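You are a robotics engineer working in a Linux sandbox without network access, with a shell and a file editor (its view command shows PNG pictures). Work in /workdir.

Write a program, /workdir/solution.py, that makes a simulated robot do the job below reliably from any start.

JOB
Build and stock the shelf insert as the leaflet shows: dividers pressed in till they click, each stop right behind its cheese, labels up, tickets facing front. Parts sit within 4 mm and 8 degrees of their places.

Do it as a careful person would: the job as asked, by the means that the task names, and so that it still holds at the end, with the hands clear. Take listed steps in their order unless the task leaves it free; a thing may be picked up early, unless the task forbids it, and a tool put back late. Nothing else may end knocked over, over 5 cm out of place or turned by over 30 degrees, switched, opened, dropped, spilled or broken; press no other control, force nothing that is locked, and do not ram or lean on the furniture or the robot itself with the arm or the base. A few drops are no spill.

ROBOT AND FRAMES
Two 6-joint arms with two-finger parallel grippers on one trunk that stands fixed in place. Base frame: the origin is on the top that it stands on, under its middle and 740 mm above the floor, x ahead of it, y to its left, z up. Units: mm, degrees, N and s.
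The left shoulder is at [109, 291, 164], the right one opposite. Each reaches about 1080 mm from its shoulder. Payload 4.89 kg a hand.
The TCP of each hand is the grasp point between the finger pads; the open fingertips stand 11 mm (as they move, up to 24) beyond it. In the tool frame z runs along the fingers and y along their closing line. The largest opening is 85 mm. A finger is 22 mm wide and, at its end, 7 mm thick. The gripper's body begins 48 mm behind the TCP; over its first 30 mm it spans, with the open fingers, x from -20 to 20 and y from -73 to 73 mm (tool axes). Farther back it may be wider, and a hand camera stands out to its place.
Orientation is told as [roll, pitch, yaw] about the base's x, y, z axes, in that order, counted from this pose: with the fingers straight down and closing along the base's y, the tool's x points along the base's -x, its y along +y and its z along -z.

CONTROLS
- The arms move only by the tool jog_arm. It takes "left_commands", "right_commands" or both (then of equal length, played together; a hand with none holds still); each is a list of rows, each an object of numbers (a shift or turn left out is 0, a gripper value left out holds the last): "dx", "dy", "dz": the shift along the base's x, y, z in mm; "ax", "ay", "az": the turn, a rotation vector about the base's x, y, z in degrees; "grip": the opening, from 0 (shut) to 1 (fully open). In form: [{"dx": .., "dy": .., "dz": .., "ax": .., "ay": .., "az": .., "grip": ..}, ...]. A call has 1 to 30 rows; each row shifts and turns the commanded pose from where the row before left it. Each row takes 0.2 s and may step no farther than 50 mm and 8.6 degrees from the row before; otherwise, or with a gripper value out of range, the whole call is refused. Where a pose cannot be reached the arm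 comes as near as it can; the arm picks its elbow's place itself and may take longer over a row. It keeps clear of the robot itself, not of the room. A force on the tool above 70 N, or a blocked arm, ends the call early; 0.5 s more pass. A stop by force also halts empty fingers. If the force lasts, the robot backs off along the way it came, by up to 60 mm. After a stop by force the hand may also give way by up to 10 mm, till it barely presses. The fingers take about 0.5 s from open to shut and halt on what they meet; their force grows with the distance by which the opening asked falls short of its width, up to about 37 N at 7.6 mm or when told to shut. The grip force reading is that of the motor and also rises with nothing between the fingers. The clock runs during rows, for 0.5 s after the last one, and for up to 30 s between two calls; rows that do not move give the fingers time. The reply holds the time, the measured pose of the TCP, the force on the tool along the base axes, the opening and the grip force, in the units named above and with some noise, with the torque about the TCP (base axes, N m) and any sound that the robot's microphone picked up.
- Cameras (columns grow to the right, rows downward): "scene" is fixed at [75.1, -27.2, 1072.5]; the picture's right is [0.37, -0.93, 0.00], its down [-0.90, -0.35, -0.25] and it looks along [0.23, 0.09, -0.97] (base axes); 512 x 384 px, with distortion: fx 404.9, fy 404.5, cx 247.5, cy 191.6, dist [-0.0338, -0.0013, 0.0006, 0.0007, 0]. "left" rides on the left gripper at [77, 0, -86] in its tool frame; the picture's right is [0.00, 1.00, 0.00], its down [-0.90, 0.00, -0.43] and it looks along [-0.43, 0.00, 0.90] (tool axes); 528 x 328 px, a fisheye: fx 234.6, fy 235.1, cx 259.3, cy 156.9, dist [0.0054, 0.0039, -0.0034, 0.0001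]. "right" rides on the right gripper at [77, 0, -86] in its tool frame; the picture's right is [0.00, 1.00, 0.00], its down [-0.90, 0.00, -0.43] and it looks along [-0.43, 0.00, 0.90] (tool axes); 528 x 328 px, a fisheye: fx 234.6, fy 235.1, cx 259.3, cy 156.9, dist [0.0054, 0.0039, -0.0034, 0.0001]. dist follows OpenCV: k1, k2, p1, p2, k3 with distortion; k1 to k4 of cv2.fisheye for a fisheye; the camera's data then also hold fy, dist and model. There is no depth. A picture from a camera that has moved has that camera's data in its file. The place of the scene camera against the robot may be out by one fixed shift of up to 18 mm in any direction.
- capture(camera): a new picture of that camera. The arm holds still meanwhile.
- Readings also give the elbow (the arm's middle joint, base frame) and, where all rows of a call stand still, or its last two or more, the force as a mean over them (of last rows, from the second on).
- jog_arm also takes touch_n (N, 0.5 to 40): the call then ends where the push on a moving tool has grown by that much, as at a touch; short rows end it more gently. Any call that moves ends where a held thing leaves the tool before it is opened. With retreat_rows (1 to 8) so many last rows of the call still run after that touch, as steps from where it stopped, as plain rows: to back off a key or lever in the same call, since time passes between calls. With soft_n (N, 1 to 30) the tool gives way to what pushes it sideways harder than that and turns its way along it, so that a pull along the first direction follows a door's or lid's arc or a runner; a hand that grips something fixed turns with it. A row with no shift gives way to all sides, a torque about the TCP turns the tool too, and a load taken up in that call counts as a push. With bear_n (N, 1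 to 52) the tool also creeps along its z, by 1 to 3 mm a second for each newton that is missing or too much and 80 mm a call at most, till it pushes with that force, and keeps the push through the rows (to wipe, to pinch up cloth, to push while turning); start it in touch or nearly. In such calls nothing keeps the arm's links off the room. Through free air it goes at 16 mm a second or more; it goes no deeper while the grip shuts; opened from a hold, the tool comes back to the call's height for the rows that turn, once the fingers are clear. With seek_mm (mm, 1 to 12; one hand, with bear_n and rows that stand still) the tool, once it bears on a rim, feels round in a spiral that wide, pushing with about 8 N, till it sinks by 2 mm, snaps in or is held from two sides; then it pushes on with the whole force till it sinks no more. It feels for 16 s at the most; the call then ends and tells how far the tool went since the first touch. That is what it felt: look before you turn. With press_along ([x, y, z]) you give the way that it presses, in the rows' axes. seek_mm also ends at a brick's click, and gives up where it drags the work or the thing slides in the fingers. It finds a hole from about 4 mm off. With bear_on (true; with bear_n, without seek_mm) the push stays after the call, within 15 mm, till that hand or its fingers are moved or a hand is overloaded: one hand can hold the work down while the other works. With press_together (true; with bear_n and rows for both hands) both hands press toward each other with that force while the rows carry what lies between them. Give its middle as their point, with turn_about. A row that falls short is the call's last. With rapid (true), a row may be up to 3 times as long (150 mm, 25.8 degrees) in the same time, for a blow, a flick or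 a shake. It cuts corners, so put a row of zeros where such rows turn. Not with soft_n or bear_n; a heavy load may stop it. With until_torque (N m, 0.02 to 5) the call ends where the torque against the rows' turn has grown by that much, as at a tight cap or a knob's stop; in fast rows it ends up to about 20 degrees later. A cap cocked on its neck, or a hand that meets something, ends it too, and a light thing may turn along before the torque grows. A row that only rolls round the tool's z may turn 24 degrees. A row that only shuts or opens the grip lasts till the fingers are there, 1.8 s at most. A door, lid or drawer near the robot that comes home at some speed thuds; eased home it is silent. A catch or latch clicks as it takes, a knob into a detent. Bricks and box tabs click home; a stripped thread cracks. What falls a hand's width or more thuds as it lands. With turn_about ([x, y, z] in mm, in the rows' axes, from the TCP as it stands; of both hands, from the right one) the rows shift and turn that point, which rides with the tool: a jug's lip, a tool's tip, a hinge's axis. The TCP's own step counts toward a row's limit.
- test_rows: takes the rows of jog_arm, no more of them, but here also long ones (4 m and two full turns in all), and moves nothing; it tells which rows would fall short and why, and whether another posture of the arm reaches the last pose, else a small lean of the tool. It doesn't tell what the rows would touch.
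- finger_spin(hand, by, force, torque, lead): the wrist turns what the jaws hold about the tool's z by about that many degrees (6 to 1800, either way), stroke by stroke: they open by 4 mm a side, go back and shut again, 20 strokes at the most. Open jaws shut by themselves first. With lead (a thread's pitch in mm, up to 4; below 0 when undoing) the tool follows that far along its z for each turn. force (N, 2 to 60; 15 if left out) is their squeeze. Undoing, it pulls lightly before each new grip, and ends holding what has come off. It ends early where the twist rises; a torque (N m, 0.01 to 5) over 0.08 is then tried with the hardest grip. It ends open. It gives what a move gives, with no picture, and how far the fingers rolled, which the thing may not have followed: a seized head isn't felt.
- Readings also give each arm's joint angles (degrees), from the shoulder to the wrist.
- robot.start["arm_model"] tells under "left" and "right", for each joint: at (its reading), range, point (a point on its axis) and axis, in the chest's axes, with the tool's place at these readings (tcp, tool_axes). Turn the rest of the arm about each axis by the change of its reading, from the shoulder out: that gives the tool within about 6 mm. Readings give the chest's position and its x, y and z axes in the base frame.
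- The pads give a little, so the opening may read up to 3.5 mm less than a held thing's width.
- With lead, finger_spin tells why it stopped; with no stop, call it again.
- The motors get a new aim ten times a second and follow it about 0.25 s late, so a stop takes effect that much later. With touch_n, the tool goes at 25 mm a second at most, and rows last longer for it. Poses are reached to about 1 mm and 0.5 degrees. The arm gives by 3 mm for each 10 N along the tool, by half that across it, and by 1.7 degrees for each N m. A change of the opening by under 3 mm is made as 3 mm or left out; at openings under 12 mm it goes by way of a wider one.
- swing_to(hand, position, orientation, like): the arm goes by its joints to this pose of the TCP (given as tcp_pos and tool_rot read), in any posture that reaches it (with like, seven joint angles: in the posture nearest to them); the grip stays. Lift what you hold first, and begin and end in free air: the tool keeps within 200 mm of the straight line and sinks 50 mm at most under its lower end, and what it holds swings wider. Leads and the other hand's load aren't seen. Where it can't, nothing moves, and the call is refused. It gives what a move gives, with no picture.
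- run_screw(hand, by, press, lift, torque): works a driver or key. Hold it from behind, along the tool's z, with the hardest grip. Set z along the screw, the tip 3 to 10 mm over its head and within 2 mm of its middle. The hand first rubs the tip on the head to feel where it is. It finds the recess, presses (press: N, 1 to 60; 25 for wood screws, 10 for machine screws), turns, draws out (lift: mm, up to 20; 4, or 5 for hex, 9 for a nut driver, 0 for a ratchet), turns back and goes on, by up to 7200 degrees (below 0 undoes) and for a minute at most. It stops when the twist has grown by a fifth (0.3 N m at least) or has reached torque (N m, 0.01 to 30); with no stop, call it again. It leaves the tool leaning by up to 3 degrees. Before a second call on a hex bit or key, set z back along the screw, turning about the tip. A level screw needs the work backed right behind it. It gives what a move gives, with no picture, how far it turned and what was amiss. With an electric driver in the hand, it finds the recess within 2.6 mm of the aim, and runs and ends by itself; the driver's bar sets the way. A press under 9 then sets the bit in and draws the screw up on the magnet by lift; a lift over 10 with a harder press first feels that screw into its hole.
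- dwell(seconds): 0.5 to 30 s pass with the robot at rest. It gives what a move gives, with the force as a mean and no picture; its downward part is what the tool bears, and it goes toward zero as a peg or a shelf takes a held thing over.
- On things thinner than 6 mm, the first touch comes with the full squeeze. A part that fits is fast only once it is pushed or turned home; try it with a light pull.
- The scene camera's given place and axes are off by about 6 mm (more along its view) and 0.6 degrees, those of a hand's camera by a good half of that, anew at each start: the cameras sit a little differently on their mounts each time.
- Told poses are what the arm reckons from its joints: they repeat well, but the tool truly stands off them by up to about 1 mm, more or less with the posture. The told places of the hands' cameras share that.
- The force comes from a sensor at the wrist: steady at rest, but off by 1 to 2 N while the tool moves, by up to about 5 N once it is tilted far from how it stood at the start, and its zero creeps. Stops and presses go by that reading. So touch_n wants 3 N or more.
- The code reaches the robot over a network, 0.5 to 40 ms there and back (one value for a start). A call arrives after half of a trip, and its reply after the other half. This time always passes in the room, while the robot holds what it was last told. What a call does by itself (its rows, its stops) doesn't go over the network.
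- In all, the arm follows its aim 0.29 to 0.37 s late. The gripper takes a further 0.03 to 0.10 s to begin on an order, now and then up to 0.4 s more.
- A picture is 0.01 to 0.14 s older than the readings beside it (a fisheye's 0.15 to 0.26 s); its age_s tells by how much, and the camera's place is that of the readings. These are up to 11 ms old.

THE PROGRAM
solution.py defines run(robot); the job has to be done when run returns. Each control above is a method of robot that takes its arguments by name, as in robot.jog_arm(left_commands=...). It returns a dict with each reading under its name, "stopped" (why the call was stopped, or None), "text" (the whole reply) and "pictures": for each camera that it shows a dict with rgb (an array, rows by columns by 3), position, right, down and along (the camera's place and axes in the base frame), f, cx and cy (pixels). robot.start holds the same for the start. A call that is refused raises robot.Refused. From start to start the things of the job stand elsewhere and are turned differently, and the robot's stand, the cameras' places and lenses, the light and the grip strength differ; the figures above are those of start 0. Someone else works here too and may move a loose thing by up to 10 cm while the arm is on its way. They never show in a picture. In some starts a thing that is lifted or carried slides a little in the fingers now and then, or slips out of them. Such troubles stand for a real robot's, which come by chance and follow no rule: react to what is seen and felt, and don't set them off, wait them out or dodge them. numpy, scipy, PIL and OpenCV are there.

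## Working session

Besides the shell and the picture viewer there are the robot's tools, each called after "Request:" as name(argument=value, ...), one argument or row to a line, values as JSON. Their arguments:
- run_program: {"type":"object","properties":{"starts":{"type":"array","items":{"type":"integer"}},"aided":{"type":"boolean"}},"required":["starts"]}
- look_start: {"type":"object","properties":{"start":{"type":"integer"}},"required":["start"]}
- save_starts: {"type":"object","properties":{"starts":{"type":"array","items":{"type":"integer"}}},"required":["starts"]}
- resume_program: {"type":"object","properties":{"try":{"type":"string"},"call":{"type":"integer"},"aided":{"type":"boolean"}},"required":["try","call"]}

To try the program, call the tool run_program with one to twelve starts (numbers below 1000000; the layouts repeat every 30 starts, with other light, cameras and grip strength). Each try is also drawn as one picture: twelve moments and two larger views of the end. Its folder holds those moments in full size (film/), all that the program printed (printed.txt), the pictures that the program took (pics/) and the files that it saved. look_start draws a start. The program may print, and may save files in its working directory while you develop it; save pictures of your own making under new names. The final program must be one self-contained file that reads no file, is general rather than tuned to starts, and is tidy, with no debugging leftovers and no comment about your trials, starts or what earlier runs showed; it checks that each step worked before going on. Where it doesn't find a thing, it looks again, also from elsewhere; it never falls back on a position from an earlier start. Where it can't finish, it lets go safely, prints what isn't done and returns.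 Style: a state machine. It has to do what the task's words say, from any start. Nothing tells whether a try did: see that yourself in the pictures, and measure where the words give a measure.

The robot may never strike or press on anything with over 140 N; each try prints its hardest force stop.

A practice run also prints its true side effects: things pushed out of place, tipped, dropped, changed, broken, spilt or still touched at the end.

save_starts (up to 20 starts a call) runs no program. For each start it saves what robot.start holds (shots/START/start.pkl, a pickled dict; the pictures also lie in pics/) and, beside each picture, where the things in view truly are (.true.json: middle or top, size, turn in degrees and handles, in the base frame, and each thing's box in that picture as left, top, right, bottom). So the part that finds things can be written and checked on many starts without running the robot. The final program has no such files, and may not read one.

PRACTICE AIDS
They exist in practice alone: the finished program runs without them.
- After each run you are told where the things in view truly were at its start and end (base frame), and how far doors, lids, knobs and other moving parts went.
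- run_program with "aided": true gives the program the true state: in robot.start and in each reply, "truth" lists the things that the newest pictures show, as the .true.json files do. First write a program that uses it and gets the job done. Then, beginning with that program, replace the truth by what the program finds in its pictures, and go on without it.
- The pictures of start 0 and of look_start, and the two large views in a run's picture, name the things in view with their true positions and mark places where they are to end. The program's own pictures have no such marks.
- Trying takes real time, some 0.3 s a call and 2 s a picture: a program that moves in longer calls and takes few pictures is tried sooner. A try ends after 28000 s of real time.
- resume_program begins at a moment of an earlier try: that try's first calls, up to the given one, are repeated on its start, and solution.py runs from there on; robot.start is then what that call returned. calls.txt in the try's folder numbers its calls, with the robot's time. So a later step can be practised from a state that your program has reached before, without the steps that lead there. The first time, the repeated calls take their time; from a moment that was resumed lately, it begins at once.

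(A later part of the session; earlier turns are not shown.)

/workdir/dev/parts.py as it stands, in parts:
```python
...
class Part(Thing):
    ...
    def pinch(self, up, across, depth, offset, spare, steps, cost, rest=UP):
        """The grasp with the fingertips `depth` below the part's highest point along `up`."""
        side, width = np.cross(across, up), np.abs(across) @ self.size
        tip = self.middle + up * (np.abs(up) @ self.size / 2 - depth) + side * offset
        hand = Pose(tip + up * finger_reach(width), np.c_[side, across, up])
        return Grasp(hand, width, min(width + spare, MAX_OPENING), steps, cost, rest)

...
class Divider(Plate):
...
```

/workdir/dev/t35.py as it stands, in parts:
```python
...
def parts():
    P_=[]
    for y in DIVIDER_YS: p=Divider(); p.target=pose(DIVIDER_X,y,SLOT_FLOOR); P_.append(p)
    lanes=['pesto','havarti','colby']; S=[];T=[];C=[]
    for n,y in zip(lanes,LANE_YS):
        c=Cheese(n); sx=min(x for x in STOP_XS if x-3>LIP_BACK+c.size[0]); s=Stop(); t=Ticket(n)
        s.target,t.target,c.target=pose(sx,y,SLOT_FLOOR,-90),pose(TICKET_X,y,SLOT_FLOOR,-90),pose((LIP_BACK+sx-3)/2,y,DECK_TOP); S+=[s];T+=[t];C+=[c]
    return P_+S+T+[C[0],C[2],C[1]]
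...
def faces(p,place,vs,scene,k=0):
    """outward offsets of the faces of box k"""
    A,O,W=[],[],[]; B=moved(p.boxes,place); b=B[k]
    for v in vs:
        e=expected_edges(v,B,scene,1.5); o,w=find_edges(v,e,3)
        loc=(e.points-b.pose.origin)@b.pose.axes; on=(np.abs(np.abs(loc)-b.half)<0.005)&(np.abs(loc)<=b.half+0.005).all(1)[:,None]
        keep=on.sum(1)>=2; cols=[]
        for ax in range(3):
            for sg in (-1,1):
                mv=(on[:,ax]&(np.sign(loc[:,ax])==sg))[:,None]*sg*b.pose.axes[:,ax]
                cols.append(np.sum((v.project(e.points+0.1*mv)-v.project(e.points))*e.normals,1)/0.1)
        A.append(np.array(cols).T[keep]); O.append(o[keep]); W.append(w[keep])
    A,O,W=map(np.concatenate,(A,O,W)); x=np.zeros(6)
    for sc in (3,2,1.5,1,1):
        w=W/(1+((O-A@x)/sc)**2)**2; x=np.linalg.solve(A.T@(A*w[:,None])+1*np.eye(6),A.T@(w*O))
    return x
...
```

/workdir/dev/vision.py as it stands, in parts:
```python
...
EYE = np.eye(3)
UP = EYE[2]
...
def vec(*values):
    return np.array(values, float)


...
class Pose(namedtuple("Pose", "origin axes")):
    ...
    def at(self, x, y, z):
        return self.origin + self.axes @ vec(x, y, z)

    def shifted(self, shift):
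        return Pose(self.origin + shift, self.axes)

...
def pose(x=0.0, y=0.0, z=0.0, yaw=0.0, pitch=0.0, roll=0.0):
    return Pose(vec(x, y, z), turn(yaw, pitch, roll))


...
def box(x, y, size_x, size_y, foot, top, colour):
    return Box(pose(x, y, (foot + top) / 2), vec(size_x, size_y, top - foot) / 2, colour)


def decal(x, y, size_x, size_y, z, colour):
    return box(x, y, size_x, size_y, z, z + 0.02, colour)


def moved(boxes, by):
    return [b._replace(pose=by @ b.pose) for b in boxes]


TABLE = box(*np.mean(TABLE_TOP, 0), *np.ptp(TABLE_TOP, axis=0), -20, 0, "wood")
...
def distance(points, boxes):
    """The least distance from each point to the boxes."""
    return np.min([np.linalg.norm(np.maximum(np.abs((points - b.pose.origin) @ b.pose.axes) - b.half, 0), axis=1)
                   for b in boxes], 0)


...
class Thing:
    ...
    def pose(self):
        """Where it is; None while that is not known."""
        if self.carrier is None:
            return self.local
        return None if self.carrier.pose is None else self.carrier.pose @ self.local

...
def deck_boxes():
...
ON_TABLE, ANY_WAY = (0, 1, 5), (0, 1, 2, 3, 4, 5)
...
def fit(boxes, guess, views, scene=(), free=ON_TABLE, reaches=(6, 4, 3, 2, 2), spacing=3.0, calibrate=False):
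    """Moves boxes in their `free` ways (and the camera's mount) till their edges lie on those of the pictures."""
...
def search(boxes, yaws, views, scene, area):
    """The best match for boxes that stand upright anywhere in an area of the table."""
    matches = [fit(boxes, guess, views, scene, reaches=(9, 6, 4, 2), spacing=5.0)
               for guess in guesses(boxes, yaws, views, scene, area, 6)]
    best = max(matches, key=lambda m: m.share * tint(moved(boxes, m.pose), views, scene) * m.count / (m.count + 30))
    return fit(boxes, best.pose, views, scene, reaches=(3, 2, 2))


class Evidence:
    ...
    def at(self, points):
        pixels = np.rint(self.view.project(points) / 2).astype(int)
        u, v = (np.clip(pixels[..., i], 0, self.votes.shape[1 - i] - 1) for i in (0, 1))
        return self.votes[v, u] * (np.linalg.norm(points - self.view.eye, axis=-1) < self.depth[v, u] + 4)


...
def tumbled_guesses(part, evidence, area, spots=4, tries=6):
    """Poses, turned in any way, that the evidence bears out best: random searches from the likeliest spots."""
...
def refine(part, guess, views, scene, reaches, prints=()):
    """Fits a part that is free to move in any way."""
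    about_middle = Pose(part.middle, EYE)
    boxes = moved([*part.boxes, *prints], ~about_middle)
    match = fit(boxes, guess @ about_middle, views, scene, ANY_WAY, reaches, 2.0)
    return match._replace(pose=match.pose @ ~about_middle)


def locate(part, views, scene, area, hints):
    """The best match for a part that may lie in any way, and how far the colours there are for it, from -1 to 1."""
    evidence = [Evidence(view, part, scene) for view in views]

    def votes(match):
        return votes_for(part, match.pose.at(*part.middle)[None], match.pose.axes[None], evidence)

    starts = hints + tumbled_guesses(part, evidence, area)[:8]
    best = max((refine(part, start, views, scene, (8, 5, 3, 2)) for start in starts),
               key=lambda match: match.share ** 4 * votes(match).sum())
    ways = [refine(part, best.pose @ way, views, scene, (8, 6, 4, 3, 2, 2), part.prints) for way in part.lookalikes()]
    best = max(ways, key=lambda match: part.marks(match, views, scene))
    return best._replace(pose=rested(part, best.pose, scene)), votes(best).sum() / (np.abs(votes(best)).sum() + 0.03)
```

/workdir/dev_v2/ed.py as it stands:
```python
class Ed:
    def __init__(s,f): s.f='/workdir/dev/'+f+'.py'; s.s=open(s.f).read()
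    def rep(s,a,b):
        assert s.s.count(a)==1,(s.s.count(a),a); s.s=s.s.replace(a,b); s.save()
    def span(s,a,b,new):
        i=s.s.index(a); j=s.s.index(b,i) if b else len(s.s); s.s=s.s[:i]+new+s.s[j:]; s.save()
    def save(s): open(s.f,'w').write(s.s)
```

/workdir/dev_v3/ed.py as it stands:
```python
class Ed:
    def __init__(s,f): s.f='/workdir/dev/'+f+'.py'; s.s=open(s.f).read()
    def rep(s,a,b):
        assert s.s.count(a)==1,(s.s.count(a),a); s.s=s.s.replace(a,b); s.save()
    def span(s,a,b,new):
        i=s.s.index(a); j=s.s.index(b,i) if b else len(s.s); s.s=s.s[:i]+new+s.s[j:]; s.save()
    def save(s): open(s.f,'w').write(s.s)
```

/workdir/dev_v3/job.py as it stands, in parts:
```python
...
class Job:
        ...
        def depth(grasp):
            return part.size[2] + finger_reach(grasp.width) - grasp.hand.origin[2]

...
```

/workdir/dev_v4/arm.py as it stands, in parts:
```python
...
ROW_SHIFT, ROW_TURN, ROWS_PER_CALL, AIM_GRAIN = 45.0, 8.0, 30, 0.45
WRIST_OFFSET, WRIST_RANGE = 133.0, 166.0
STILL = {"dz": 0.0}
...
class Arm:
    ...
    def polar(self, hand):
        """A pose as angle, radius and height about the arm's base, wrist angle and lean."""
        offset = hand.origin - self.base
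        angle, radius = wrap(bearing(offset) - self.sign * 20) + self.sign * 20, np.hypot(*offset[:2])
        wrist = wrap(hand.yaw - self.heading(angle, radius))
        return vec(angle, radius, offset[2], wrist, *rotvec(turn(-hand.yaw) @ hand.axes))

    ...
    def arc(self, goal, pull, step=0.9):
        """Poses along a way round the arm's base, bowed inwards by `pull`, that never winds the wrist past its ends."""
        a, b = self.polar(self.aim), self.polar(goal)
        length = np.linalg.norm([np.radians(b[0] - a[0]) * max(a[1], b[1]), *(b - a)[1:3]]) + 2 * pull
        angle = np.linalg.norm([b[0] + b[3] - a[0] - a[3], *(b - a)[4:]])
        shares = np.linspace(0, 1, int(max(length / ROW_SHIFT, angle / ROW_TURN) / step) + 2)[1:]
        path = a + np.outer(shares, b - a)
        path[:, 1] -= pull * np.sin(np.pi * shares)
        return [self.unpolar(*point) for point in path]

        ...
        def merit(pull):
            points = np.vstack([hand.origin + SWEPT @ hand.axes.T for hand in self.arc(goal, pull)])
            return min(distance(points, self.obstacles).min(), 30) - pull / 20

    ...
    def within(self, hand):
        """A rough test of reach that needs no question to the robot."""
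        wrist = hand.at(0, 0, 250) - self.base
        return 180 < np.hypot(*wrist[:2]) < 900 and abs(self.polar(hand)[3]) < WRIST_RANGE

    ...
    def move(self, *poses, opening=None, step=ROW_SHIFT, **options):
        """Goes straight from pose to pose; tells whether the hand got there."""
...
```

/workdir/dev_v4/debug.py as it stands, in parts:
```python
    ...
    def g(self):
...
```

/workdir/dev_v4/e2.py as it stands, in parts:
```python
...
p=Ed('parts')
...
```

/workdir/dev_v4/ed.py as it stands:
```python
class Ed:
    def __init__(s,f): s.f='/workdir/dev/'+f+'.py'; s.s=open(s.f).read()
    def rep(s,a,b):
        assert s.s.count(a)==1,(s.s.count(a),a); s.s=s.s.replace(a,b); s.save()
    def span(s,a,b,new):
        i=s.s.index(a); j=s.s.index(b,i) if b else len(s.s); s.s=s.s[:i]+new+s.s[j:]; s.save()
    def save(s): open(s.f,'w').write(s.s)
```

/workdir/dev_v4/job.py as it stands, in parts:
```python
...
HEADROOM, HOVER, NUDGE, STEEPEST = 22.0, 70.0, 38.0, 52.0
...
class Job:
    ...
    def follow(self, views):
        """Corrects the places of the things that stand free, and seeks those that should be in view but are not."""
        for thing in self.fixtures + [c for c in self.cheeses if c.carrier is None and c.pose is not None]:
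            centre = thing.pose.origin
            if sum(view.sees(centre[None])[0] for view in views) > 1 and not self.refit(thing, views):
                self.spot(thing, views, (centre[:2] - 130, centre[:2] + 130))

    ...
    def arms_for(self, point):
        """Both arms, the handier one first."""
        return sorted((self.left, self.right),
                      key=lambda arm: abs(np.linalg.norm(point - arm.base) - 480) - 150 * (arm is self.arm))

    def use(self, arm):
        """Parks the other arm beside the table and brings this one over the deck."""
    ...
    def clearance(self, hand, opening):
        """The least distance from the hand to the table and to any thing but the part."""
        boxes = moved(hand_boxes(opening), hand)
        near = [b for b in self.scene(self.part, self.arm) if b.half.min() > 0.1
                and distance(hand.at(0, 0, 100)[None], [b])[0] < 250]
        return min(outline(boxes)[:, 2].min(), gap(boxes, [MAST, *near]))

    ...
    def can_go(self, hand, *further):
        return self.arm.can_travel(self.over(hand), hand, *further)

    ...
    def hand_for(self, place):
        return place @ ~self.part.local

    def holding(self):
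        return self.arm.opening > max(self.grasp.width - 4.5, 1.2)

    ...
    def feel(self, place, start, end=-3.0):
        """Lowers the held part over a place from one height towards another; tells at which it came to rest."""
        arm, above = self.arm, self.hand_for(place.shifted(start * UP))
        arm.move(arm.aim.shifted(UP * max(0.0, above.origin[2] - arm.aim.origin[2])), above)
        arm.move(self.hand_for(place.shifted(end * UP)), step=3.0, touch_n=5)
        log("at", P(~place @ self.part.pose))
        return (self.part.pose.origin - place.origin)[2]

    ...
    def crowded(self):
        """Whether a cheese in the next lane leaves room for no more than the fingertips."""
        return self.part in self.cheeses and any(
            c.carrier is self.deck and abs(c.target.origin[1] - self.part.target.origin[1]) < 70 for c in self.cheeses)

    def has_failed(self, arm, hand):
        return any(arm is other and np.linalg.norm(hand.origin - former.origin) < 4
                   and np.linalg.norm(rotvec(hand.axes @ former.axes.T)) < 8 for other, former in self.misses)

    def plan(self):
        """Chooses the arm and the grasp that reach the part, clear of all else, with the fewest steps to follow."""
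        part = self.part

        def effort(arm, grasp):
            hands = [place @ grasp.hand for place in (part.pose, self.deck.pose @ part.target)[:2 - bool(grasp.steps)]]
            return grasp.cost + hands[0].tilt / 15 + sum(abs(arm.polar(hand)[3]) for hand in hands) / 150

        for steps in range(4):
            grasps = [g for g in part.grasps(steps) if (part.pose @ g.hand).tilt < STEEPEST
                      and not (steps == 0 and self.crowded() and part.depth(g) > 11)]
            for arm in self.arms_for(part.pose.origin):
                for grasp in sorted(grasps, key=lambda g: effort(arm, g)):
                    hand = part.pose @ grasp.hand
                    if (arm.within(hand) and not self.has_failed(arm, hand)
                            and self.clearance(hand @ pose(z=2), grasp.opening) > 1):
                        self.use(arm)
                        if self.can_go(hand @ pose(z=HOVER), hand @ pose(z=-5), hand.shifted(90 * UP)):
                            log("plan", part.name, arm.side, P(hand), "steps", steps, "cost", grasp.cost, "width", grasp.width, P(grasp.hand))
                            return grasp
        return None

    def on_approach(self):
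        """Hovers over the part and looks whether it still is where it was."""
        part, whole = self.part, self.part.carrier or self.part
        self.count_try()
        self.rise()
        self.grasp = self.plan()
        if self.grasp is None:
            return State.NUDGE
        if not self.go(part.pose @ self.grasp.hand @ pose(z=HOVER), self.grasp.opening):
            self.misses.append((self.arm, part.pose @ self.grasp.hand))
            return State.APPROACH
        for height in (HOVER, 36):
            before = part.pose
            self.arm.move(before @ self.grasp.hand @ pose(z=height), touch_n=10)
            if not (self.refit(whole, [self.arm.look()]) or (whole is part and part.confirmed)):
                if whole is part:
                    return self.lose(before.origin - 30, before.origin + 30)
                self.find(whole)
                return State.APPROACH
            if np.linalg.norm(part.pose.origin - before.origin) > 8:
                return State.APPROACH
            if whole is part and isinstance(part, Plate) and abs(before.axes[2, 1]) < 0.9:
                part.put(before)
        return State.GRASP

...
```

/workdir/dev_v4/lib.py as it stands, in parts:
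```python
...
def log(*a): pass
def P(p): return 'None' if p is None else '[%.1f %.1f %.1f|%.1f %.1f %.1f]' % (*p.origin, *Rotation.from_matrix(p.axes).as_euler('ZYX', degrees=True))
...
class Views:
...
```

```bash
cd /workdir/dev && sed -i 's/e=expected_edges(v,B,scene,1.5); o,w/e=expected_edges(v,B,scene,1.5)\n        if not len(e.points): continue\n        o,w/' t35.py && python3 t36.py; cat > t37.py <<'E'
from lib import *
V=Views('019_start32'); vs=[V[i] for i in range(7,12)]; cam=vs[0].camera; cam.mount=np.zeros(6)
m=fit(deck_boxes(),pose(344.5,-140),vs,[],ON_TABLE,(12,8,5,3,2,2),3.0,True); mount=cam.mount.copy()
for s in V.S: s['mount']=mount
for i in (7,8,9,10,11,14,15):
    v=V[i]; p=Divider(); held=moved(p.boxes,v.hand@pose(z=-45.9)) if i>11 else []
    a=fit(deck_boxes(),m.pose,[v],held); b=fit(deck_boxes(),m.pose,[v],held,ANY_WAY)
    print(i,P(v.hand),P(~m.pose@a.pose),round(a.share,2),P(~m.pose@b.pose),round(b.share,2),v.picture.get('age_s'))
E
python3 t37.py
```

```text
divider rack 23 [ 0.93  0.8   0.27  0.28 -0.03]      sd    [0.02 0.48 0.54 0.54 0.55] min [ 0.88 -0.32 -0.94 -1.39 -1.34] max [0.96 1.88 1.25 0.78 0.99]
tag rack 23 [ 0.73 -0.67 -1.37 -0.02 -1.23]      sd    [0.04 0.39 0.45 0.52 0.6 ] min [ 0.64 -1.58 -2.41 -1.22 -2.14] max [ 0.79  0.1  -0.54  0.95  0.16]
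Divider  103 [ 0.82 -0.35 -0.1 ]      sd    [0.12 0.43 0.3 ] min [ 0.41 -1.42 -1.  ] max [0.97 0.48 0.5 ]
Stop     54 [ 0.88 -0.09 -0.1 ]      sd    [0.07 0.3  0.56] min [ 0.64 -0.76 -1.5 ] max [0.94 0.49 1.  ]
Ticket   52 [ 0.68 -0.28 -0.15]      sd    [0.17 0.73 0.32] min [ 0.32 -1.73 -1.  ] max [0.99 1.49 0.5 ]
7 [344.3 -248.0 319.3|-89.8 0.2 0.3] [-0.1 -0.0 0.0|0.0 0.0 0.0] 0.98 [-0.1 0.0 0.4|0.0 -0.5 0.4] 0.98 0.217
8 [344.1 4.0 318.9|-89.9 0.2 -0.2] [-0.1 0.3 0.0|-0.0 0.0 0.0] 0.93 [-0.1 0.9 1.0|0.0 -0.2 0.4] 0.93 0.211
9 [364.7 -139.5 144.6|-89.9 0.0 0.0] [0.2 -0.2 0.0|-0.0 0.0 0.0] 0.99 [0.2 -0.2 -0.2|0.0 -0.4 -0.2] 0.99 0.238
10 [364.7 -139.6 144.3|0.1 0.0 0.0] [-0.3 -0.0 0.0|-0.0 0.0 0.0] 0.99 [-0.2 -0.1 -0.1|0.0 -0.2 0.3] 0.99 0.212
11 [364.6 -139.6 144.6|89.9 0.1 0.1] [0.1 0.2 0.0|-0.0 0.0 0.0] 0.99 [0.1 0.1 0.2|-0.0 0.2 0.1] 0.99 0.233
14 [355.3 -236.8 113.3|0.0 0.0 0.0] [-0.1 0.4 0.0|0.1 0.0 0.0] 0.99 [-0.2 0.1 0.7|0.1 -0.2 0.3] 0.99 0.226
15 [354.1 -233.3 113.6|-0.5 0.2 -0.2] [-2.5 -0.3 0.0|-0.8 0.0 0.0] 0.96 [-2.5 -0.5 0.5|-0.8 -0.2 0.3] 0.96 0.23
```

```bash
cd /workdir/dev && python3 - <<'E'
from ed import Ed
e=Ed('vision')
e.rep('box(0, 0, 85, 212, 0, 18, "rack"), *(decal(*s.origin[:2], 7.0, 31.7, 18, "slot")','box(0, 0, 84, 210, 0, 17, "rack"), *(decal(*s.origin[:2], 7.0, 31.7, 17, "slot")')
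e.rep('4.0, 51.7, 18, "slot"','4.0, 51.7, 17, "slot"')
E
cat > t38.py <<'E'
from lib import *
from t35 import parts
from multiprocessing import Pool
def one(d):
    L=open(d+'/log.txt').read()
    if len(re.findall(r'(?m)^calibrate',L))!=2: return []
    V=Views(d); out=[]
    cal=re.findall(r'(?m)^calibrate \[(\S+) (\S+) \S+\|(\S+)',L)[1]; deck=pose(float(cal[0]),float(cal[1]),0,float(cal[2]))
    vs=[V[i] for i in range(0,7)]; fit(deck_boxes(),deck,vs,[],ON_TABLE,(3,2,2),3.0,True); [s.__setitem__('mount',vs[0].camera.mount) for s in V.S if s['hand']=='right']
    vs=[V[i] for i in range(7,12)]; deck=fit(deck_boxes(),deck,vs,[],ON_TABLE,(3,2,2),3.0,True).pose; [s.__setitem__('mount',vs[0].camera.mount) for s in V.S if s['hand']=='left']
    placed=[]
    for p,blk in zip(parts()[:10],L.split('## locate')[0].split('## choose')[1:]):
        c=re.search(r'## carry .*?look (\d+).*?hold \[\S+ (\S+)',blk,re.S)
        if not c: break
        v=V[int(c.group(1))]; place=v.hand@~p.pinch(UP,EYE[1],min(25,p.size[2]-22),0,0,0,0).hand
        if isinstance(p,Ticket): pass
        asm=deck_boxes()+[b for q in placed for b in moved(q.boxes,q.target)]
        dm=fit(asm,deck,[v],moved(p.boxes,place)); step=~deck@dm.pose; deck=dm.pose
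        m=fit(p.boxes,place,[v],moved(asm,deck),(1,),(12,9,6,4,3,2),0.7)
        # where the hand was when the plate was in its slot
        ins=re.findall(r'jog \w \d+ \{.touch_n.: 5\} \[(\S+) (\S+) (\S+)\|(\S+)',blk)
        n=len(re.findall(r'(?m)^at ',blk))
        last=re.findall(r'(?m)^.*jog \w 3  \[(\S+) (\S+) \S+\|',blk.split('## check')[1])[0] if '## check' in blk else None
        if last is None: break
        hand=vec(float(last[0]),float(last[1]),0); e=(~(deck@p.target)).at(*hand)
        out.append((type(p).__name__,[dm.share,m.share,(~place@m.pose).origin[1],float(c.group(2)),n,e[1]],d[-11:]))
        placed.append(p)
    return out
if __name__=='__main__':
    with Pool(2) as pl: R=[r for rr in pl.map(one,sorted(glob.glob('/workdir/runs/01[789]*'))) for r in rr]
    for n in ('Divider','Stop','Ticket'):
        X=np.array([x for k,x,_ in R if k==n]); print(n.ljust(8),len(X),np.median(X,0),'     sd   ',X.std(0),'min',X.min(0),'max',X.max(0))
    for k,x,d in R:
        if x[4]>1 or abs(x[2])>0.6: print(d,k,np.array(x))
E
python3 t38.py
```

```text
Divider  77 [ 0.97  0.94 -0.2  -0.2   1.   -0.02]      sd    [ 0.18  0.08  0.31  0.31 50.93  0.7 ] min [ 0.06  0.68 -0.84 -1.    1.   -3.04] max [  0.99   1.     0.48   0.5  451.     3.83]
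Stop     54 [ 0.91  0.92 -0.18 -0.1   1.    0.03]      sd    [ 0.2   0.05  0.31  0.56  0.85 14.15] min [  0.06   0.74  -0.77  -1.5    1.   -80.73] max [0.96 0.98 0.47 1.   7.   1.55]
Ticket   52 [ 0.87  0.95 -0.15 -0.15  1.    0.12]      sd    [ 0.19  0.1   0.29  0.32  2.13 13.27] min [  0.06   0.49  -0.7   -1.     1.   -75.31] max [0.93 1.   0.5  0.5  7.   0.7 ]
017_start15 Ticket [ 0.83  0.93 -0.52 -0.3   7.    0.6 ]
017_start16 Divider [ 0.99  0.9  -0.68 -0.6   1.    0.38]
017_start16 Divider [ 0.98  0.8  -0.69 -0.6   1.    0.32]
017_start16 Stop [ 0.87  0.95 -0.17  0.4   3.    0.01]
017_start16 Ticket [ 0.83  0.94 -0.22 -0.    4.   -0.57]
017_start17 Stop [ 0.88  0.84 -0.66 -0.9   1.    0.61]
017_start17 Ticket [ 0.82  0.94 -0.08  0.4   7.    0.03]
017_start20 Ticket [ 0.84  0.94 -0.12 -0.    3.    0.05]
017_start24 Ticket [ 0.8   0.96 -0.38 -0.2   3.    0.56]
018_start26 Stop [ 0.95  0.92 -0.66 -1.1   1.    0.96]
018_start26 Ticket [ 0.82  0.91 -0.37 -0.3   7.    0.7 ]
018_start27 Divider [ 0.99  0.74  0.21  0.1   5.   -0.46]
018_start27 Ticket [ 0.78  0.91 -0.09 -0.2   7.   -0.03]
018_start28 Divider [ 0.95  0.93 -0.21 -0.3   4.   -0.39]
018_start28 Ticket [ 0.82  0.88 -0.29 -0.3   7.    0.13]
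018_start46 Ticket [ 0.82  0.92  0.13  0.2   3.   -0.04]
018_start55 Ticket [ 0.8   0.95 -0.1   0.    7.    0.2 ]
019_start26 Divider [ 0.97  0.95 -0.64 -0.7   5.   -0.37]
019_start26 Ticket [ 0.81  0.97 -0.43 -0.5   3.    0.51]
019_start31 Divider [ 0.95  0.81 -0.21 -0.1   4.   -0.19]
019_start32 Divider [  0.99   0.93  -0.84  -1.   451.     3.83]
019_start32 Divider [ 0.07  0.9  -0.71 -0.9   1.   -1.3 ]
019_start32 Divider [ 0.06  0.83 -0.74 -0.9   1.   -3.04]
019_start32 Stop [  0.06   0.75  -0.77  -1.5    1.   -58.89]
019_start32 Stop [  0.07   0.89  -0.63  -0.1    1.   -36.94]
019_start32 Ticket [  0.06   0.49  -0.68  -1.     6.   -75.31]
019_start32 Ticket [  0.06   0.55  -0.7   -0.6    1.   -53.59]
019_start32 Ticket [  0.06   0.87  -0.3   -0.8    7.   -32.43]
019_start34 Divider [ 0.99  0.99 -0.04 -0.2   8.    1.42]
019_start34 Ticket [ 0.83  0.89 -0.09 -0.2   3.    0.3 ]
019_start36 Divider [ 0.9   0.93  0.31  0.1   4.   -0.63]
019_start36 Ticket [ 0.8   0.95  0.35  0.3   3.   -0.08]
019_start37 Divider [ 0.99  0.89 -0.74 -0.7   1.    0.56]
019_start37 Divider [ 0.98  0.91 -0.75 -0.8   1.    0.81]
019_start37 Stop [ 0.96  0.91 -0.48 -0.3   7.   -0.11]
019_start37 Ticket [ 0.85  0.94 -0.49 -0.4   3.    0.03]
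```

```bash
cd /workdir && python3 dev/lg.py 019_start26 'pesto:|colby:|havarti:' 2600; echo; python3 dev/lg.py 019_start32 'pesto:|colby:|havarti:' 2600; cat dev/t24.py
```

```text
10 pesto: plan L [188 -458 65|-126 -30] s1 w53.0 
   LOCATE guess [177 -474 30] #0 loc [178 -474 0|54] 0.85 763 c0.94 m0.749
11 pesto: plan R [190 -482 45|144 -45] s1 w46.0 
   PUT_ASIDE aside [430 -480 0|146] [438 -468 45|-124 -45] at -0 
   LOCATE guess [430 -480 30] #1 loc [432 -477 0|146] 0.82 1240 c0.95 m0.574
12 pesto: plan R [432 -477 61|-34] s0 w53.0 FORCED DROP 
   LOCATE guess [337 -307 26] #3 loc [346 -335 22|108 90] 0.56 1130 c0.93 m0.311 guess [432 -478 30] #4 loc [473 -382 203|-147 -18 -126] 0.44 46 c-0.05 m0.219 guess [340 -224 158] ver [6 -5 -2|2 -6 -4] 0.2 786 #5 loc [346 -336 22|108 90] 0.67 1099 c0.93 m0.342
13 pesto: plan R [337 -307 40|18] s2 w60.0 nofit pesto 
   LOCATE guess [332 -360 28] #7 loc [340 -388 22|109 90] 0.74 1084 c0.96 m0.43
14 pesto: plan R [326 -346 36|109 45] s1 w53.0 
   PUT_ASIDE aside [430 -480 0|112] [436 -494 45|112 -45] at 0 
   LOCATE guess [430 -480 30] #8 loc [430 -481 0|112] 0.86 1056 c0.96 m0.628
15 pesto: plan R [430 -481 61|112] s0 w53.0 at 0 ver [0 1 1|1 0 1] 0.83 420
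16 colby: plan R [492 -163 61|-29] s0 w53.0 at 0 ver [-1 -3 1|0 0 -2] 0.67 493
17 havarti: plan R [437 -327 70|26] s0 w53.0 FORCED DROP 
   LOCATE guess [517 -212 27] #10 loc [483 -211 26|-98 0 -90] 0.71 1406 c0.91 m0.5
18 havarti: plan R [515 -202 39|82 45] s2 w60.0 take False 76.0 
   LOCATE guess [514 -214 26] #11 loc [483 -211 26|-98 0 -90] 0.7 1403 c0.92 m0.485
19 havarti: plan R [511 -228 39|82 -45] s2 w60.0 take False 76.3 
   LOCATE guess [514 -219 26] #12 loc [484 -210 26|-99 0 -90] 0.71 1404 c0.92 m0.496
20 havarti: plan R [511 -227 39|81 -45] s2 w60.0 
   PUT_ASIDE aside [400 -355 47|170 -90] [432 -346 60|80 45] at 1 
   LOCATE guess [431 -361 53] #13 loc [399 -355 47|171 -90] 0.86 917 c0.85 m0.476
21 havarti: plan R [429 -360 68|-9] s2 w53.0 
   PUT_ASIDE aside [400 -355 47|170 -90] [430 -360 68|-10] at 1 
   LOCATE guess [431 -360 47] #14 loc [398 -354 47|171 -90] 0.87 917 c0.84 m0.492
22 havarti: plan R [428 -359 68|-9] s2 w53.0 
   PUT_ASIDE aside [400 -356 47|171 -90] [430 -360 69|-9] at -0 
   LOCATE guess [430 -360 47] #15 loc [399 -355 47|172 -90] 0.86 914 c0.85 m0.484
23 havarti: plan R [428 -360 68|-8] s2 w53.0 
   PUT_ASIDE aside [400 -356 47|172 -90] [430 -360 68|-8] at 1 
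   LOCATE guess [431 -360 48] #16 loc [399 -356 47|173 -90] 0.85 917 c0.82 m0.473
24 havarti: plan R [429 -359 68|-7] s2 w53.0 
   PUT_ASIDE aside [400 -357 47|173 -90] [430 -360 68|-7] at 0 
   LOCATE guess [430 -360 47] #17 loc [398 -356 47|174 -90] 0.87 918 c0.84 m0.484
25 havarti: plan R [428 -359 68|-6] s2 w53.0 
   PUT_ASIDE aside [400 -357 47|174 -90] [430 -360 68|-6] at 1 
   LOCATE guess [431 -360 47] #18 loc [399 -356 47|175 -90] 0.85 914 c0.83 m0.471
26 havarti: plan R [429 -359 68|-5] s2 w53.0 
   PUT_ASIDE aside [400 -357 47|174 -90] [430 -360 68|-6] at 0 
   LOCATE guess [430 -360 47] #19 loc [399 -357 47|175 -90] 0.85 916 c0.85 m0.473
27 havarti: plan R [428 -360 68|-5] s2 w53.0 
   PUT_ASIDE aside [400 -357 47|174 -90] [430 -360 68|-6] at 0 
   LOCATE guess [430 -360 47] #20 loc [398 -357 47|175 -90] 0.83 913 c0.84 m0.465
28 havarti: plan R [428 -360 68|-5] s2 w53.0 
   PUT_ASIDE aside [400 -357 47|175 -90] [430 -360 68|-5] at 0 
   LOCATE guess [430 -360 47] #21 loc [399 -357 47|176 -90] 0.85 916 c0.84 m0.477
29 havarti: plan R [429 -360 68|-4] s2 w53.0 
   PUT_ASIDE aside [400 -357 47|175 -90] [430 -360 68|-5] at 0 
   LOCATE guess [431 -360 47] #22 loc [447 -362 97|-5 -2 -178] 0.43 772 c0.64 m0.185
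30 havarti: plan L [433 -360 81|-7 -46 3] s2 w53.0 
   PUT_ASIDE aside [519 293 47|167 90] [504 297 61|-13 43] at -0 
   LOCATE guess [490 300 41] #25 loc [475 300 60|-10 0 -180] 0.79 856 c0.85 m0.423
31 havarti: plan L [489 298 44|-10 45] s2 w53.0 take False 69.6 
   LOCATE guess [476 301 30] #26 loc [474 300 60|-11 0 -180] 0.79 853 c0.84 m0.422
32 havarti: plan L [496 296 52|-11 45] s2 w53.0 
   PUT_ASIDE aside [465 283 47|-146 -90] [472 288 69|34 -47] at 1 
   LOCATE guess [491 300 50] #27 loc [466 284 47|-146 -90] 0.66 867 c0.86 m0.449
33 havarti: plan L [503 309 62|34 45] s1 w53.0 
   PUT_ASIDE aside [490 300 0|-148] [477 292 45|32 -44] at 4 
   LOCATE guess [490 300 35] #28 loc [489 300 0|-148] 0.81 1286 c0.88 m0.957
34 havarti: plan L [489 300 70|32] s0 w53.0 
   PUT_ASIDE aside [490 300 0|-148] [490 300 71|32] at -0

10 pesto: plan R [256 -553 61|-109] s0 w53.0 FORCED DROP 
   PUT_ASIDE aside [430 -270 0|-104] [430 -270 61|-104] at -6 
   LOCATE guess [430 -270 24] #0 loc [351 -346 166|118 -3 -20] 0.29 3 c0.2 m0.145 guess [375 -472 34] #2 loc [350 -453 25|-134 0 -90] 0.67 1214 c0.94 m0.788
11 pesto: plan R [371 -474 44|46] s2 w60.0 
   PUT_ASIDE aside [408 -249 25|-134 0 -90] [430 -270 44|46 -1] at 0 
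   LOCATE guess [431 -270 25] #3 loc [408 -249 25|-135 0 -90] 0.75 1144 c0.96 m0.915
12 pesto: plan R [440 -281 40|-45 45] s1 w46.0 nofit pesto 
   LOCATE guess [431 -270 28] #5 loc [408 -249 25|-135 0 -90] 0.74 1160 c0.96 m0.895
13 pesto: plan R [440 -281 40|-45 45] s1 w46.0 
   PUT_ASIDE aside [430 -270 0|-180] [430 -255 44|-90 -45] at -1 
   LOCATE guess [430 -270 29] #6 loc [431 -269 0|180] 0.85 1238 c0.96 m0.615
14 pesto: plan R [431 -269 61] s0 w53.0 at 0 ver [0 2 1] 0.78 420
15 colby: plan L [154 -265 61|74] s0 w53.0 FORCED DROP 
   LOCATE guess [292 -66 63] ver [-1 -3 -1|-2 1 -1] 0.1 1022 #8 loc [314 -82 66|-120 30 86] 0.62 1081 c0.95 m0.382
16 colby: plan L [289 -69 87|-118 0 -4] s2 w60.0 
   PUT_ASIDE aside [517 376 25|-117 0 90] [494 398 42|-117 -30] at 0 
   LOCATE guess [490 390 31] #9 loc [516 376 25|-118 0 90] 0.67 924 c0.96 m0.342
17 colby: plan L [489 390 41|-28] s2 w71.0 
   PUT_ASIDE aside [517 376 25|-118 0 90] [490 390 41|-28] at -1 
   LOCATE guess [491 390 25] #10 loc [515 376 25|-118 0 90] 0.71 924 c0.96 m0.366
18 colby: plan L [488 390 41|-28] s2 w71.0 
   PUT_ASIDE aside [517 376 25|-118 0 90] [490 390 41|-28] at 0 
   LOCATE guess [490 390 25] #11 loc [514 377 25|-118 0 90] 0.67 924 c0.96 m0.343
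19 colby: plan L [487 391 41|-28] s2 w71.0 
   PUT_ASIDE aside [517 376 25|-118 0 90] [490 390 41|-28] at 0 
   LOCATE guess [490 390 25] #12 loc [514 376 25|-118 0 90] 0.68 924 c0.96 m0.344
20 colby: plan L [488 390 41|-28] s2 w71.0 
   PUT_ASIDE aside [516 376 25|-118 0 90] [490 390 41|-28] at -1 
   LOCATE guess [491 390 25] #13 loc [514 376 25|-118 0 90] 0.64 924 c0.96 m0.314
21 colby: plan L [488 390 41|-28] s2 w71.0 
   PUT_ASIDE aside [516 376 25|-118 0 90] [490 390 41|-28] at -0 
   LOCATE guess [490 390 25] #14 loc [514 376 25|-118 0 90] 0.65 924 c0.96 m0.335
22 colby: plan L [488 390 41|-28] s2 w71.0 
   PUT_ASIDE aside [516 376 25|-118 0 90] [490 390 41|-28] at -0 
   LOCATE guess [491 390 25] #15 loc [515 376 25|-117 0 90] 0.67 924 c0.96 m0.353
23 colby: plan L [488 390 41|-27] s2 w71.0 
   PUT_ASIDE aside [516 376 25|-118 0 90] [490 390 42|-28] at 1 
   LOCATE guess [490 391 25] #16 loc [514 376 25|-118 0 90] 0.67 924 c0.96 m0.349
24 colby: plan L [488 391 41|-28] s2 w71.0 
   PUT_ASIDE aside [516 376 25|-118 0 90] [490 390 41|-28] at -0 
   LOCATE guess [490 390 25] #17 loc [515 376 25|-118 0 90] 0.67 924 c0.96 m0.354
25 colby: plan L [488 390 41|-28] s2 w71.0 
   PUT_ASIDE aside [516 376 25|-118 0 90] [490 390 41|-28] at -1 
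   LOCATE guess [491 390 25] #18 loc [515 376 25|-118 0 90] 0.67 924 c0.96 m0.353
26 colby: plan L [488 390 41|-28] s2 w71.0 
   PUT_ASIDE aside [516 376 25|-119 0 90] [490 390 41|-29] at -0 
   LOCATE guess [490 390 25] #19 loc [514 376 25|-118 0 90] 0.64 924 c0.96 m0.329
27 colby: plan L [487 390 41|-28] s2 w71.0 
   PUT_ASIDE aside [516 376 25|-118 0 90] [490 390 41|-28] at -0 
   LOCATE guess [490 390 25] #20 loc [514 376 25|-119 0 90] 0.66 924 c0.96 m0.329
28 colby: plan L [487 390 41|-29] s2 w71.0 
   PUT_ASIDE aside [516 376 25|-119 0 90] [490 390 41|-29] at 0 
   LOCATE guess [490 390 25] #21 loc [514 376 25|-118 0 90] 0.67 924 c0.96 m0.356
29 colby: plan L [488 390 41|-28] s2 w71.0 
   PUT_ASIDE aside [516 376 25|-119 0 90] [490 390 41|-29] at -0 
   LOCATE guess [490 390 25] #22 loc [514 376 25|-119 0 90] 0.66 924 c0.96 m0.346
30 colby: plan L [488 390 41|-29] s2 w71.0 
   PUT_ASIDE aside [516 376 25|-119 0 90] [490 390 41|-29] at -0 
   LOCATE guess [490 390 25] #23 loc [513 376 25|-120 0 90] 0.66 924 c0.96 m0.335
31 colby: plan L [487 391 41|-30] s2 w71.0 
   PUT_ASIDE aside [516 375 25|-119 0 90] [490 390 42|-29] at 0 
   LOCATE guess [490 390 25] #24 loc [514 376 25|-119 0 90] 0.67 924 c0.96 m0.355
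32 colby: plan L [488 390 41|-29] s2 w71.0 
   PUT_ASIDE aside [516 375 25|-119 0 90] [490 390 42|-29] at 0 
   LOCATE GIVEN UP the colby could not be put in
33 havarti: plan R [422 -424 70|46] s0 w53.0 FORCED DROP 
   LOCATE guess [445 -439 30] #26 loc [441 -437 0|36] 0.83 1290 c0.84 m0.976
34 havarti: plan R [441 -437 70|36] s0 w53.0 at 6 ver [0 0 0] 0.91 418
from lib import *
from multiprocessing import Pool
def one(a):
    r,k=a; c=cases(r)[k]; vs=[c['V'][i] for i in c['views']]; part=c['part']; got=[]
    m0=part.marks
    def mk(m,v,s): x=m0(m,v,s); got.append((x,m)); return x
    part.marks=mk; t=time.time()
    m,col=locate(part,vs,c['scene'],c['area'],[Pose(*h) for h in c['hints']])
    other=[(x,q) for x,q in got if q.pose.axes[:,2]@m.pose.axes[:,2]<0.7]; x,q=max(other,key=lambda g:g[0]) if other else (0,m)
    part.boxes=part.boxes+part.prints
    row=[crop(v,part,m.pose,150,text='%s %.2f'%(c['id'],m.share) if j==0 else '',span=part.size.max()+45) for j,v in enumerate(vs[:3])]
    return '%s %s %s sh %.2f col %.2f marks %.2f | next %.2f sh %.2f  %.0fs'%(c['id'],part.name,P(m.pose),m.share,col,max(g[0] for g in got),x,q.share,time.time()-t),row+[row[0]*0]*(3-len(row))
jobs=[(a.split(':')[0],int(k)) for a in sys.argv[1:] for k in a.split(':')[1].split(',')]
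R=Pool(4).map(one,jobs)
for r in R: print(r[0])
sheet(sum((r[1] for r in R),[]),9)
```

```bash
cd /workdir && python3 dev/lg.py 019_start33 'LOCATE' 1800 | head -30; grep -n 'REAL SLIP' -B6 -A3 runs/019_start33/log.txt | cut -c1-250; grep -n '## carry havarti' -A8 runs/019_start26/log.txt | cut -c1-330 | tail -12
```

```text
3 divider: plan L [266 181 52|-6] s0 w4.7 hold [1 0] REAL SLIP at 24 
   LOCATE guess [244 70 15] #1 loc [269 101 16|-5 1 38] 0.59 697 c0.19 m0.148 guess [265 181 29] ver [-1 2 -11|0 0 -1] 0.22 572 #2 loc [269 93 7|-6 0 79] 0.88 310 c0.14 m0.204
12 colby: plan R [310 -496 61|30] s0 w53.0 FORCED DROP 
   LOCATE guess [439 -363 32] #4 loc [434 -363 0|-159] 0.79 1554 c0.95 m0.918
190-   jog l 3  [354.9 -44.9 113.4|0.1 0.0 0.1] w 4.0 31.3 F [0.1, -0.3, -0.1] t 239.0 
191-   look 29 l
192-refit deck [0.2 -0.7 0.0|0.0 0.0 0.0] 0.78 1107
193-hold [0.8 0.3 0.0|0.0 0.0 0.0] 0.99 222
194-## insert divider cpu 26
195-   jog l 4  [354.0 -45.5 86.7|0.1 0.0 0.2] w 0.0 28.2 F [0.0, -0.4, 0.2] t 240.4 stopped in row 4 (left hand): the held thing left the tool; the commanded pose is now the measured one
196:REAL SLIP divider
197-   jog l 15 {'touch_n': 5} [354.2 -45.6 77.3|0.1 0.1 0.2] w 0.0 28.4 F [-0.1, -0.6, 0.0] t 242.1 heard: snap / stopped in row 6 (left hand): the force on the tool changed by as much as was asked; the commanded pose now lies on the row's line, as 
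198-at [-0.0 -0.0 24.3|0.1 -0.1 0.2]
199-## locate divider cpu 26
782-   jog r 14  [373.2 -244.2 240.1|7.4 0.0 0.1] w 84.7 0.0 F [0.0, 0.1, -0.2] t 995.8 
783-   look 119 r
--
1484:## carry havarti cpu 360
1485-## put_aside havarti cpu 360
1486-aside [490.0 300.0 0.0|-147.7 -0.0 0.0] [489.8 299.9 71.1|32.3 -0.3 -0.0]
1487-   jog l 3  [489.7 299.5 170.9|32.3 -0.1 -0.1] w 52.8 25.9 F [-0.4, 0.3, -4.1] t 2062.4 
1488-   jog l 4  [489.4 299.8 96.3|32.3 -0.1 -0.1] w 52.8 25.5 F [-1.0, 0.2, -3.7] t 2063.9 
1489-   jog l 4  [489.3 299.9 96.4|32.3 -0.1 -0.1] w 52.8 25.9 F [-1.0, 0.2, -3.6] t 2065.4 
1490-   jog l 13 {'touch_n': 5} [490.3 300.0 70.9|32.3 -0.2 -0.1] w 52.8 25.2 F [0.2, -0.2, -2.7] t 2068.2 stopped in row 11 (left hand): the force on the tool changed by as much as was asked; the commanded pose now lies on the row's line, as far along as the tool got
1491-at [-0.4 0.3 -0.2|-0.0 -0.1 0.1]
1492-   jog l 3  [490.2 300.0 70.9|32.3 -0.2 -0.1] w 71.6 0.1 F [0.1, -0.6, -0.1] t 2069.6 
```

```bash
cd /workdir && for d in runs/01[4-9]*; do n=$(grep -c '^located' $d/log.txt); [ "$n" != 0 ] && [ -f $d/cases.pkl ] && echo -n "${d#runs/}:$n "; done; echo
```

```text
014_start2:15 014_start3:11 014_start7:7 015_start0:5 015_start12:4 015_start14:6 015_start26:6 016_start14:43 016_start2:23 016_start26:26 016_start3:10 017_start25:1 018_start11:1 018_start26:3 018_start30:1 018_start46:1 018_start55:1 019_start26:24 019_start31:1 019_start32:23 019_start33:3 019_start34:10 019_start35:12 019_start36:4 019_start37:10 
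```

```bash
cd /workdir/dev && python3 - <<'E'
from ed import Ed
e=Ed('vision')
e.rep('''    starts = hints + tumbled_guesses(part, evidence, area)[:8]
    best = max((refine(part, start, views, scene, (8, 5, 3, 2)) for start in starts),
               key=lambda match: match.share ** 4 * votes(match).sum())
''','''    def merit(match):
        in_the_open = distance(match.pose.at(*part.middle)[None], [TABLE, *scene])[0] > 0
        return in_the_open, match.share ** 4 * votes(match).sum()

    starts = hints + tumbled_guesses(part, evidence, area)[:8]
    best = max((refine(part, start, views, scene, (8, 5, 3, 2)) for start in starts), key=merit)
''')
e=Ed('arm')
e.rep('''        path[:, 1] -= pull * np.sin(np.pi * shares)
''','''        path[:, 1] -= np.clip(path[:, 1] - INNERMOST, 0, pull * np.sin(np.pi * shares))
''')
e.rep('WRIST_OFFSET, WRIST_RANGE = 133.0, 166.0','WRIST_OFFSET, WRIST_RANGE, INNERMOST = 133.0, 166.0, 230.0')
e=Ed('job')
e.rep('''        arm.move(arm.aim.shifted(UP * max(0.0, above.origin[2] - arm.aim.origin[2])), above)
        arm.move(self.hand_for(place.shifted(end * UP)), step=3.0, touch_n=5)
''','''        arm.move(arm.aim.shifted(UP * max(0.0, above.origin[2] - arm.aim.origin[2])), above)
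        if self.holding():
            arm.move(self.hand_for(place.shifted(end * UP)), step=3.0, touch_n=5)
''')
e.span('''    def plan(self):''','''    def on_approach(self):''','''    def clear_grasps(self, arm, place, steps):
        """The grasps by which an arm can take the part from a place without touching anything; the easiest first."""
        part = self.part

        def effort(grasp):
            hands = [at @ grasp.hand for at in (place, self.deck.pose @ part.target)[:2 - bool(steps)]]
            return grasp.cost + hands[0].tilt / 15 + sum(abs(arm.polar(hand)[3]) for hand in hands) / 150

        too_deep = 11 if steps == 0 and self.crowded() else np.inf
        grasps = [g for g in part.grasps(steps) if (place @ g.hand).tilt < STEEPEST and part.depth(g) < too_deep]
        for grasp in sorted(grasps, key=effort):
            hand = place @ grasp.hand
            if (arm.within(hand) and not self.has_failed(arm, hand)
                    and all(self.clearance(hand, width) > 0.5 for width in (grasp.opening, grasp.width))):
                yield grasp

    def can_fetch(self, hand):
        return self.can_go(hand @ pose(z=HOVER), hand @ pose(z=-5), hand.shifted(90 * UP))

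    def plan(self):
        """Chooses the arm and the grasp with the fewest steps to follow."""
        place = self.part.pose
        for steps, arm in itertools.product(range(4), self.arms_for(place.origin)):
            for grasp in self.clear_grasps(arm, place, steps):
                self.use(arm)
                if self.can_fetch(place @ grasp.hand):
                    log("plan", self.part.name, arm.side, P(place @ grasp.hand), "steps", steps, "cost", grasp.cost, "width", grasp.width, P(grasp.hand))
                    return grasp
        return None

''')
E
grep -n 'clearance' job.py
```

```text
129:                if self.clearance(hand, MAX_OPENING) > 8 and self.arm.can_travel(hand) and self.arm.travel(hand)]
202:    def clearance(self, hand, opening):
335:                    and all(self.clearance(hand, width) > 0.5 for width in (grasp.opening, grasp.width))):
638:                    or min(self.clearance(hand.shifted(share * shift), 0) for share in (0, 0.5, 1)) < 0.5):
750:        place = next((p for p in self.free_places() if self.clearance(self.hand_for(p.shifted(8 * UP)), self.grasp.opening) > 2
```

```bash
cd /workdir && grep -h 'take False' -B3 runs/019_*/log.txt | grep -v '^##\|^--' | cut -c1-260; grep -h '^plan \(pesto\|colby\|havarti\).*steps [12]' runs/019_*/log.txt | awk '{print $2,$10,$12,$14,$15,$16,$17,$18,$19}' | sort | uniq -c
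```

```text
   jog r 4 {'touch_n': 8} [515.5 -200.4 39.4|82.2 45.2 -0.3] w 76.8 0.0 F [-0.2, 2.1, -1.8] t 1048.3 
   jog r 3  [515.4 -200.3 39.4|82.2 45.1 -0.3] w 64.1 25.3 F [-0.2, 2.6, -1.9] t 1049.8 
   jog r 3  [515.4 -200.3 39.4|82.2 45.2 -0.3] w 76.0 0.0 F [-0.2, 2.1, -2.0] t 1051.2 
take False 76.0
   jog r 4 {'touch_n': 8} [512.0 -231.5 38.8|79.7 -44.8 0.1] w 76.0 0.1 F [-0.6, -0.2, 1.0] t 1099.5 
   jog r 3  [512.2 -231.6 39.5|79.5 -44.6 0.4] w 62.9 25.0 F [-0.2, -0.9, 1.5] t 1101.0 
   jog r 3  [512.1 -231.7 39.5|79.5 -44.6 0.4] w 76.3 0.0 F [-0.8, -0.3, 0.4] t 1102.9 
take False 76.3
   jog l 4 {'touch_n': 8} [490.0 297.5 44.6|-12.2 43.2 -0.6] w 69.3 0.1 F [-2.7, 0.2, -0.1] t 1884.5 
   jog l 3  [490.1 297.5 44.8|-12.2 43.1 -0.6] w 57.7 24.4 F [-1.7, 0.4, -0.6] t 1885.9 
   jog l 3  [490.3 297.3 43.9|-12.2 43.2 -0.6] w 69.6 0.0 F [-2.3, 0.2, -1.0] t 1887.4 
take False 69.6
   jog l 4 {'touch_n': 8} [518.1 -128.5 42.5|-173.1 44.9 -3.0] w 69.2 0.1 F [1.4, -0.7, 2.3] t 967.2 
   jog l 3  [518.1 -128.5 42.6|-173.0 44.9 -2.8] w 58.7 27.9 F [0.7, -0.4, 2.1] t 968.7 
   jog l 3  [518.1 -128.5 42.6|-173.0 44.9 -2.8] w 68.8 0.1 F [1.3, -0.6, 2.1] t 970.2 
take False 68.8
   jog l 4 {'touch_n': 8} [481.2 317.8 60.9|54.7 -44.8 -0.1] w 69.2 0.0 F [0.2, -1.0, 3.0] t 1236.2 
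   jog l 3  [481.2 317.7 61.4|54.7 -44.8 0.0] w 63.3 26.5 F [1.7, -0.6, 4.2] t 1237.7 
   jog l 3  [481.2 317.6 61.4|54.7 -44.9 -0.1] w 68.8 0.2 F [0.4, -0.8, 3.0] t 1239.1 
take False 68.8
   jog r 4 {'touch_n': 8} [372.7 -105.5 100.2|79.3 -11.7 21.3] w 77.7 1.6 F [0.5, -1.9, 2.3] t 1154.0 
   jog r 3  [373.8 -107.0 104.1|79.6 -11.9 20.8] w 64.0 27.9 F [-2.0, -5.0, 12.8] t 1155.4 
   jog r 3  [373.9 -107.1 104.1|80.1 -11.9 20.5] w 76.4 0.1 F [-1.4, 0.4, -1.1] t 1157.8 
take False 76.4
   jog r 4 {'touch_n': 8} [372.3 -107.7 98.7|-99.7 12.1 -21.9] w 76.9 0.4 F [0.4, 0.1, -0.5] t 1215.3 
   jog r 3  [372.8 -107.5 99.9|-99.5 12.4 -21.6] w 66.8 27.8 F [1.5, 1.6, 1.9] t 1221.4 
   jog r 3  [371.8 -107.0 98.7|-100.1 12.4 -22.1] w 76.0 0.1 F [-0.5, -0.2, -1.2] t 1222.8 
take False 76.0
   jog l 4 {'touch_n': 8} [414.2 -328.7 62.2|-16.2 -45.2 0.5] w 68.9 0.0 F [0.8, 0.7, 0.3] t 1360.0 
   jog l 3  [415.1 -328.9 62.6|-16.2 -45.2 0.6] w 58.0 26.0 F [1.8, 0.2, 2.4] t 1361.5 
   jog l 3  [415.1 -329.1 61.7|-16.2 -45.2 0.6] w 69.5 0.1 F [0.1, 0.8, 0.3] t 1362.9 
take False 69.5
      1 colby 1 0 71.0 [0.0 11.3 41.3|90.0 45.0 0.0]
      1 colby 2 0 60.0 [-9.3 16.1 30.0|30.0 0.0 -90.0]
     16 colby 2 0 71.0 [0.0 15.9 30.0|90.0 90.0 0.0]
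      2 havarti 1 0 53.0 [14.2 0.0 44.2|0.0 45.0 0.0]
      4 havarti 1 0 53.0 [14.2 0.0 44.2|180.0 -45.0 0.0]
      1 havarti 2 0 53.0 [-14.2 0.0 15.8|0.0 45.0 180.0]
      2 havarti 2 0 53.0 [14.2 0.0 15.8|0.0 -45.0 180.0]
      9 havarti 2 0 53.0 [20.1 0.0 30.0|180.0 -90.0 0.0]
      1 havarti 2 0 60.0 [-13.2 -13.2 30.0|135.0 0.0 -90.0]
      2 havarti 2 0 60.0 [13.2 -13.2 30.0|-135.0 0.0 -90.0]
      1 havarti 2 0 60.0 [13.2 -13.2 30.0|45.0 0.0 90.0]
      1 havarti 2 0 60.0 [13.2 13.2 30.0|-45.0 0.0 -90.0]
      1 havarti 2 0 60.0 [13.2 13.2 30.0|135.0 0.0 90.0]
      3 havarti 2 2 53.0 [22.0 0.0 8.0|0.0 -45.0 180.0]
      1 havarti 2 2 60.0 [20.9 20.9 30.0|135.0 0.0 90.0]
      6 pesto 1 0 46.0 [0.0 -15.0 45.0|90.0 -45.0 0.0]
      1 pesto 1 0 53.0 [-14.2 0.0 44.2|0.0 -45.0 0.0]
      1 pesto 1 4 53.0 [20.1 0.0 64.8|180.0 -30.0 0.0]
      1 pesto 2 0 46.0 [0.0 -21.1 30.0|-90.0 90.0 0.0]
      1 pesto 2 0 60.0 [-18.6 0.0 30.0|-90.0 0.0 90.0]
      1 pesto 2 0 60.0 [0.0 -18.6 30.0|-180.0 0.0 -90.0]
```

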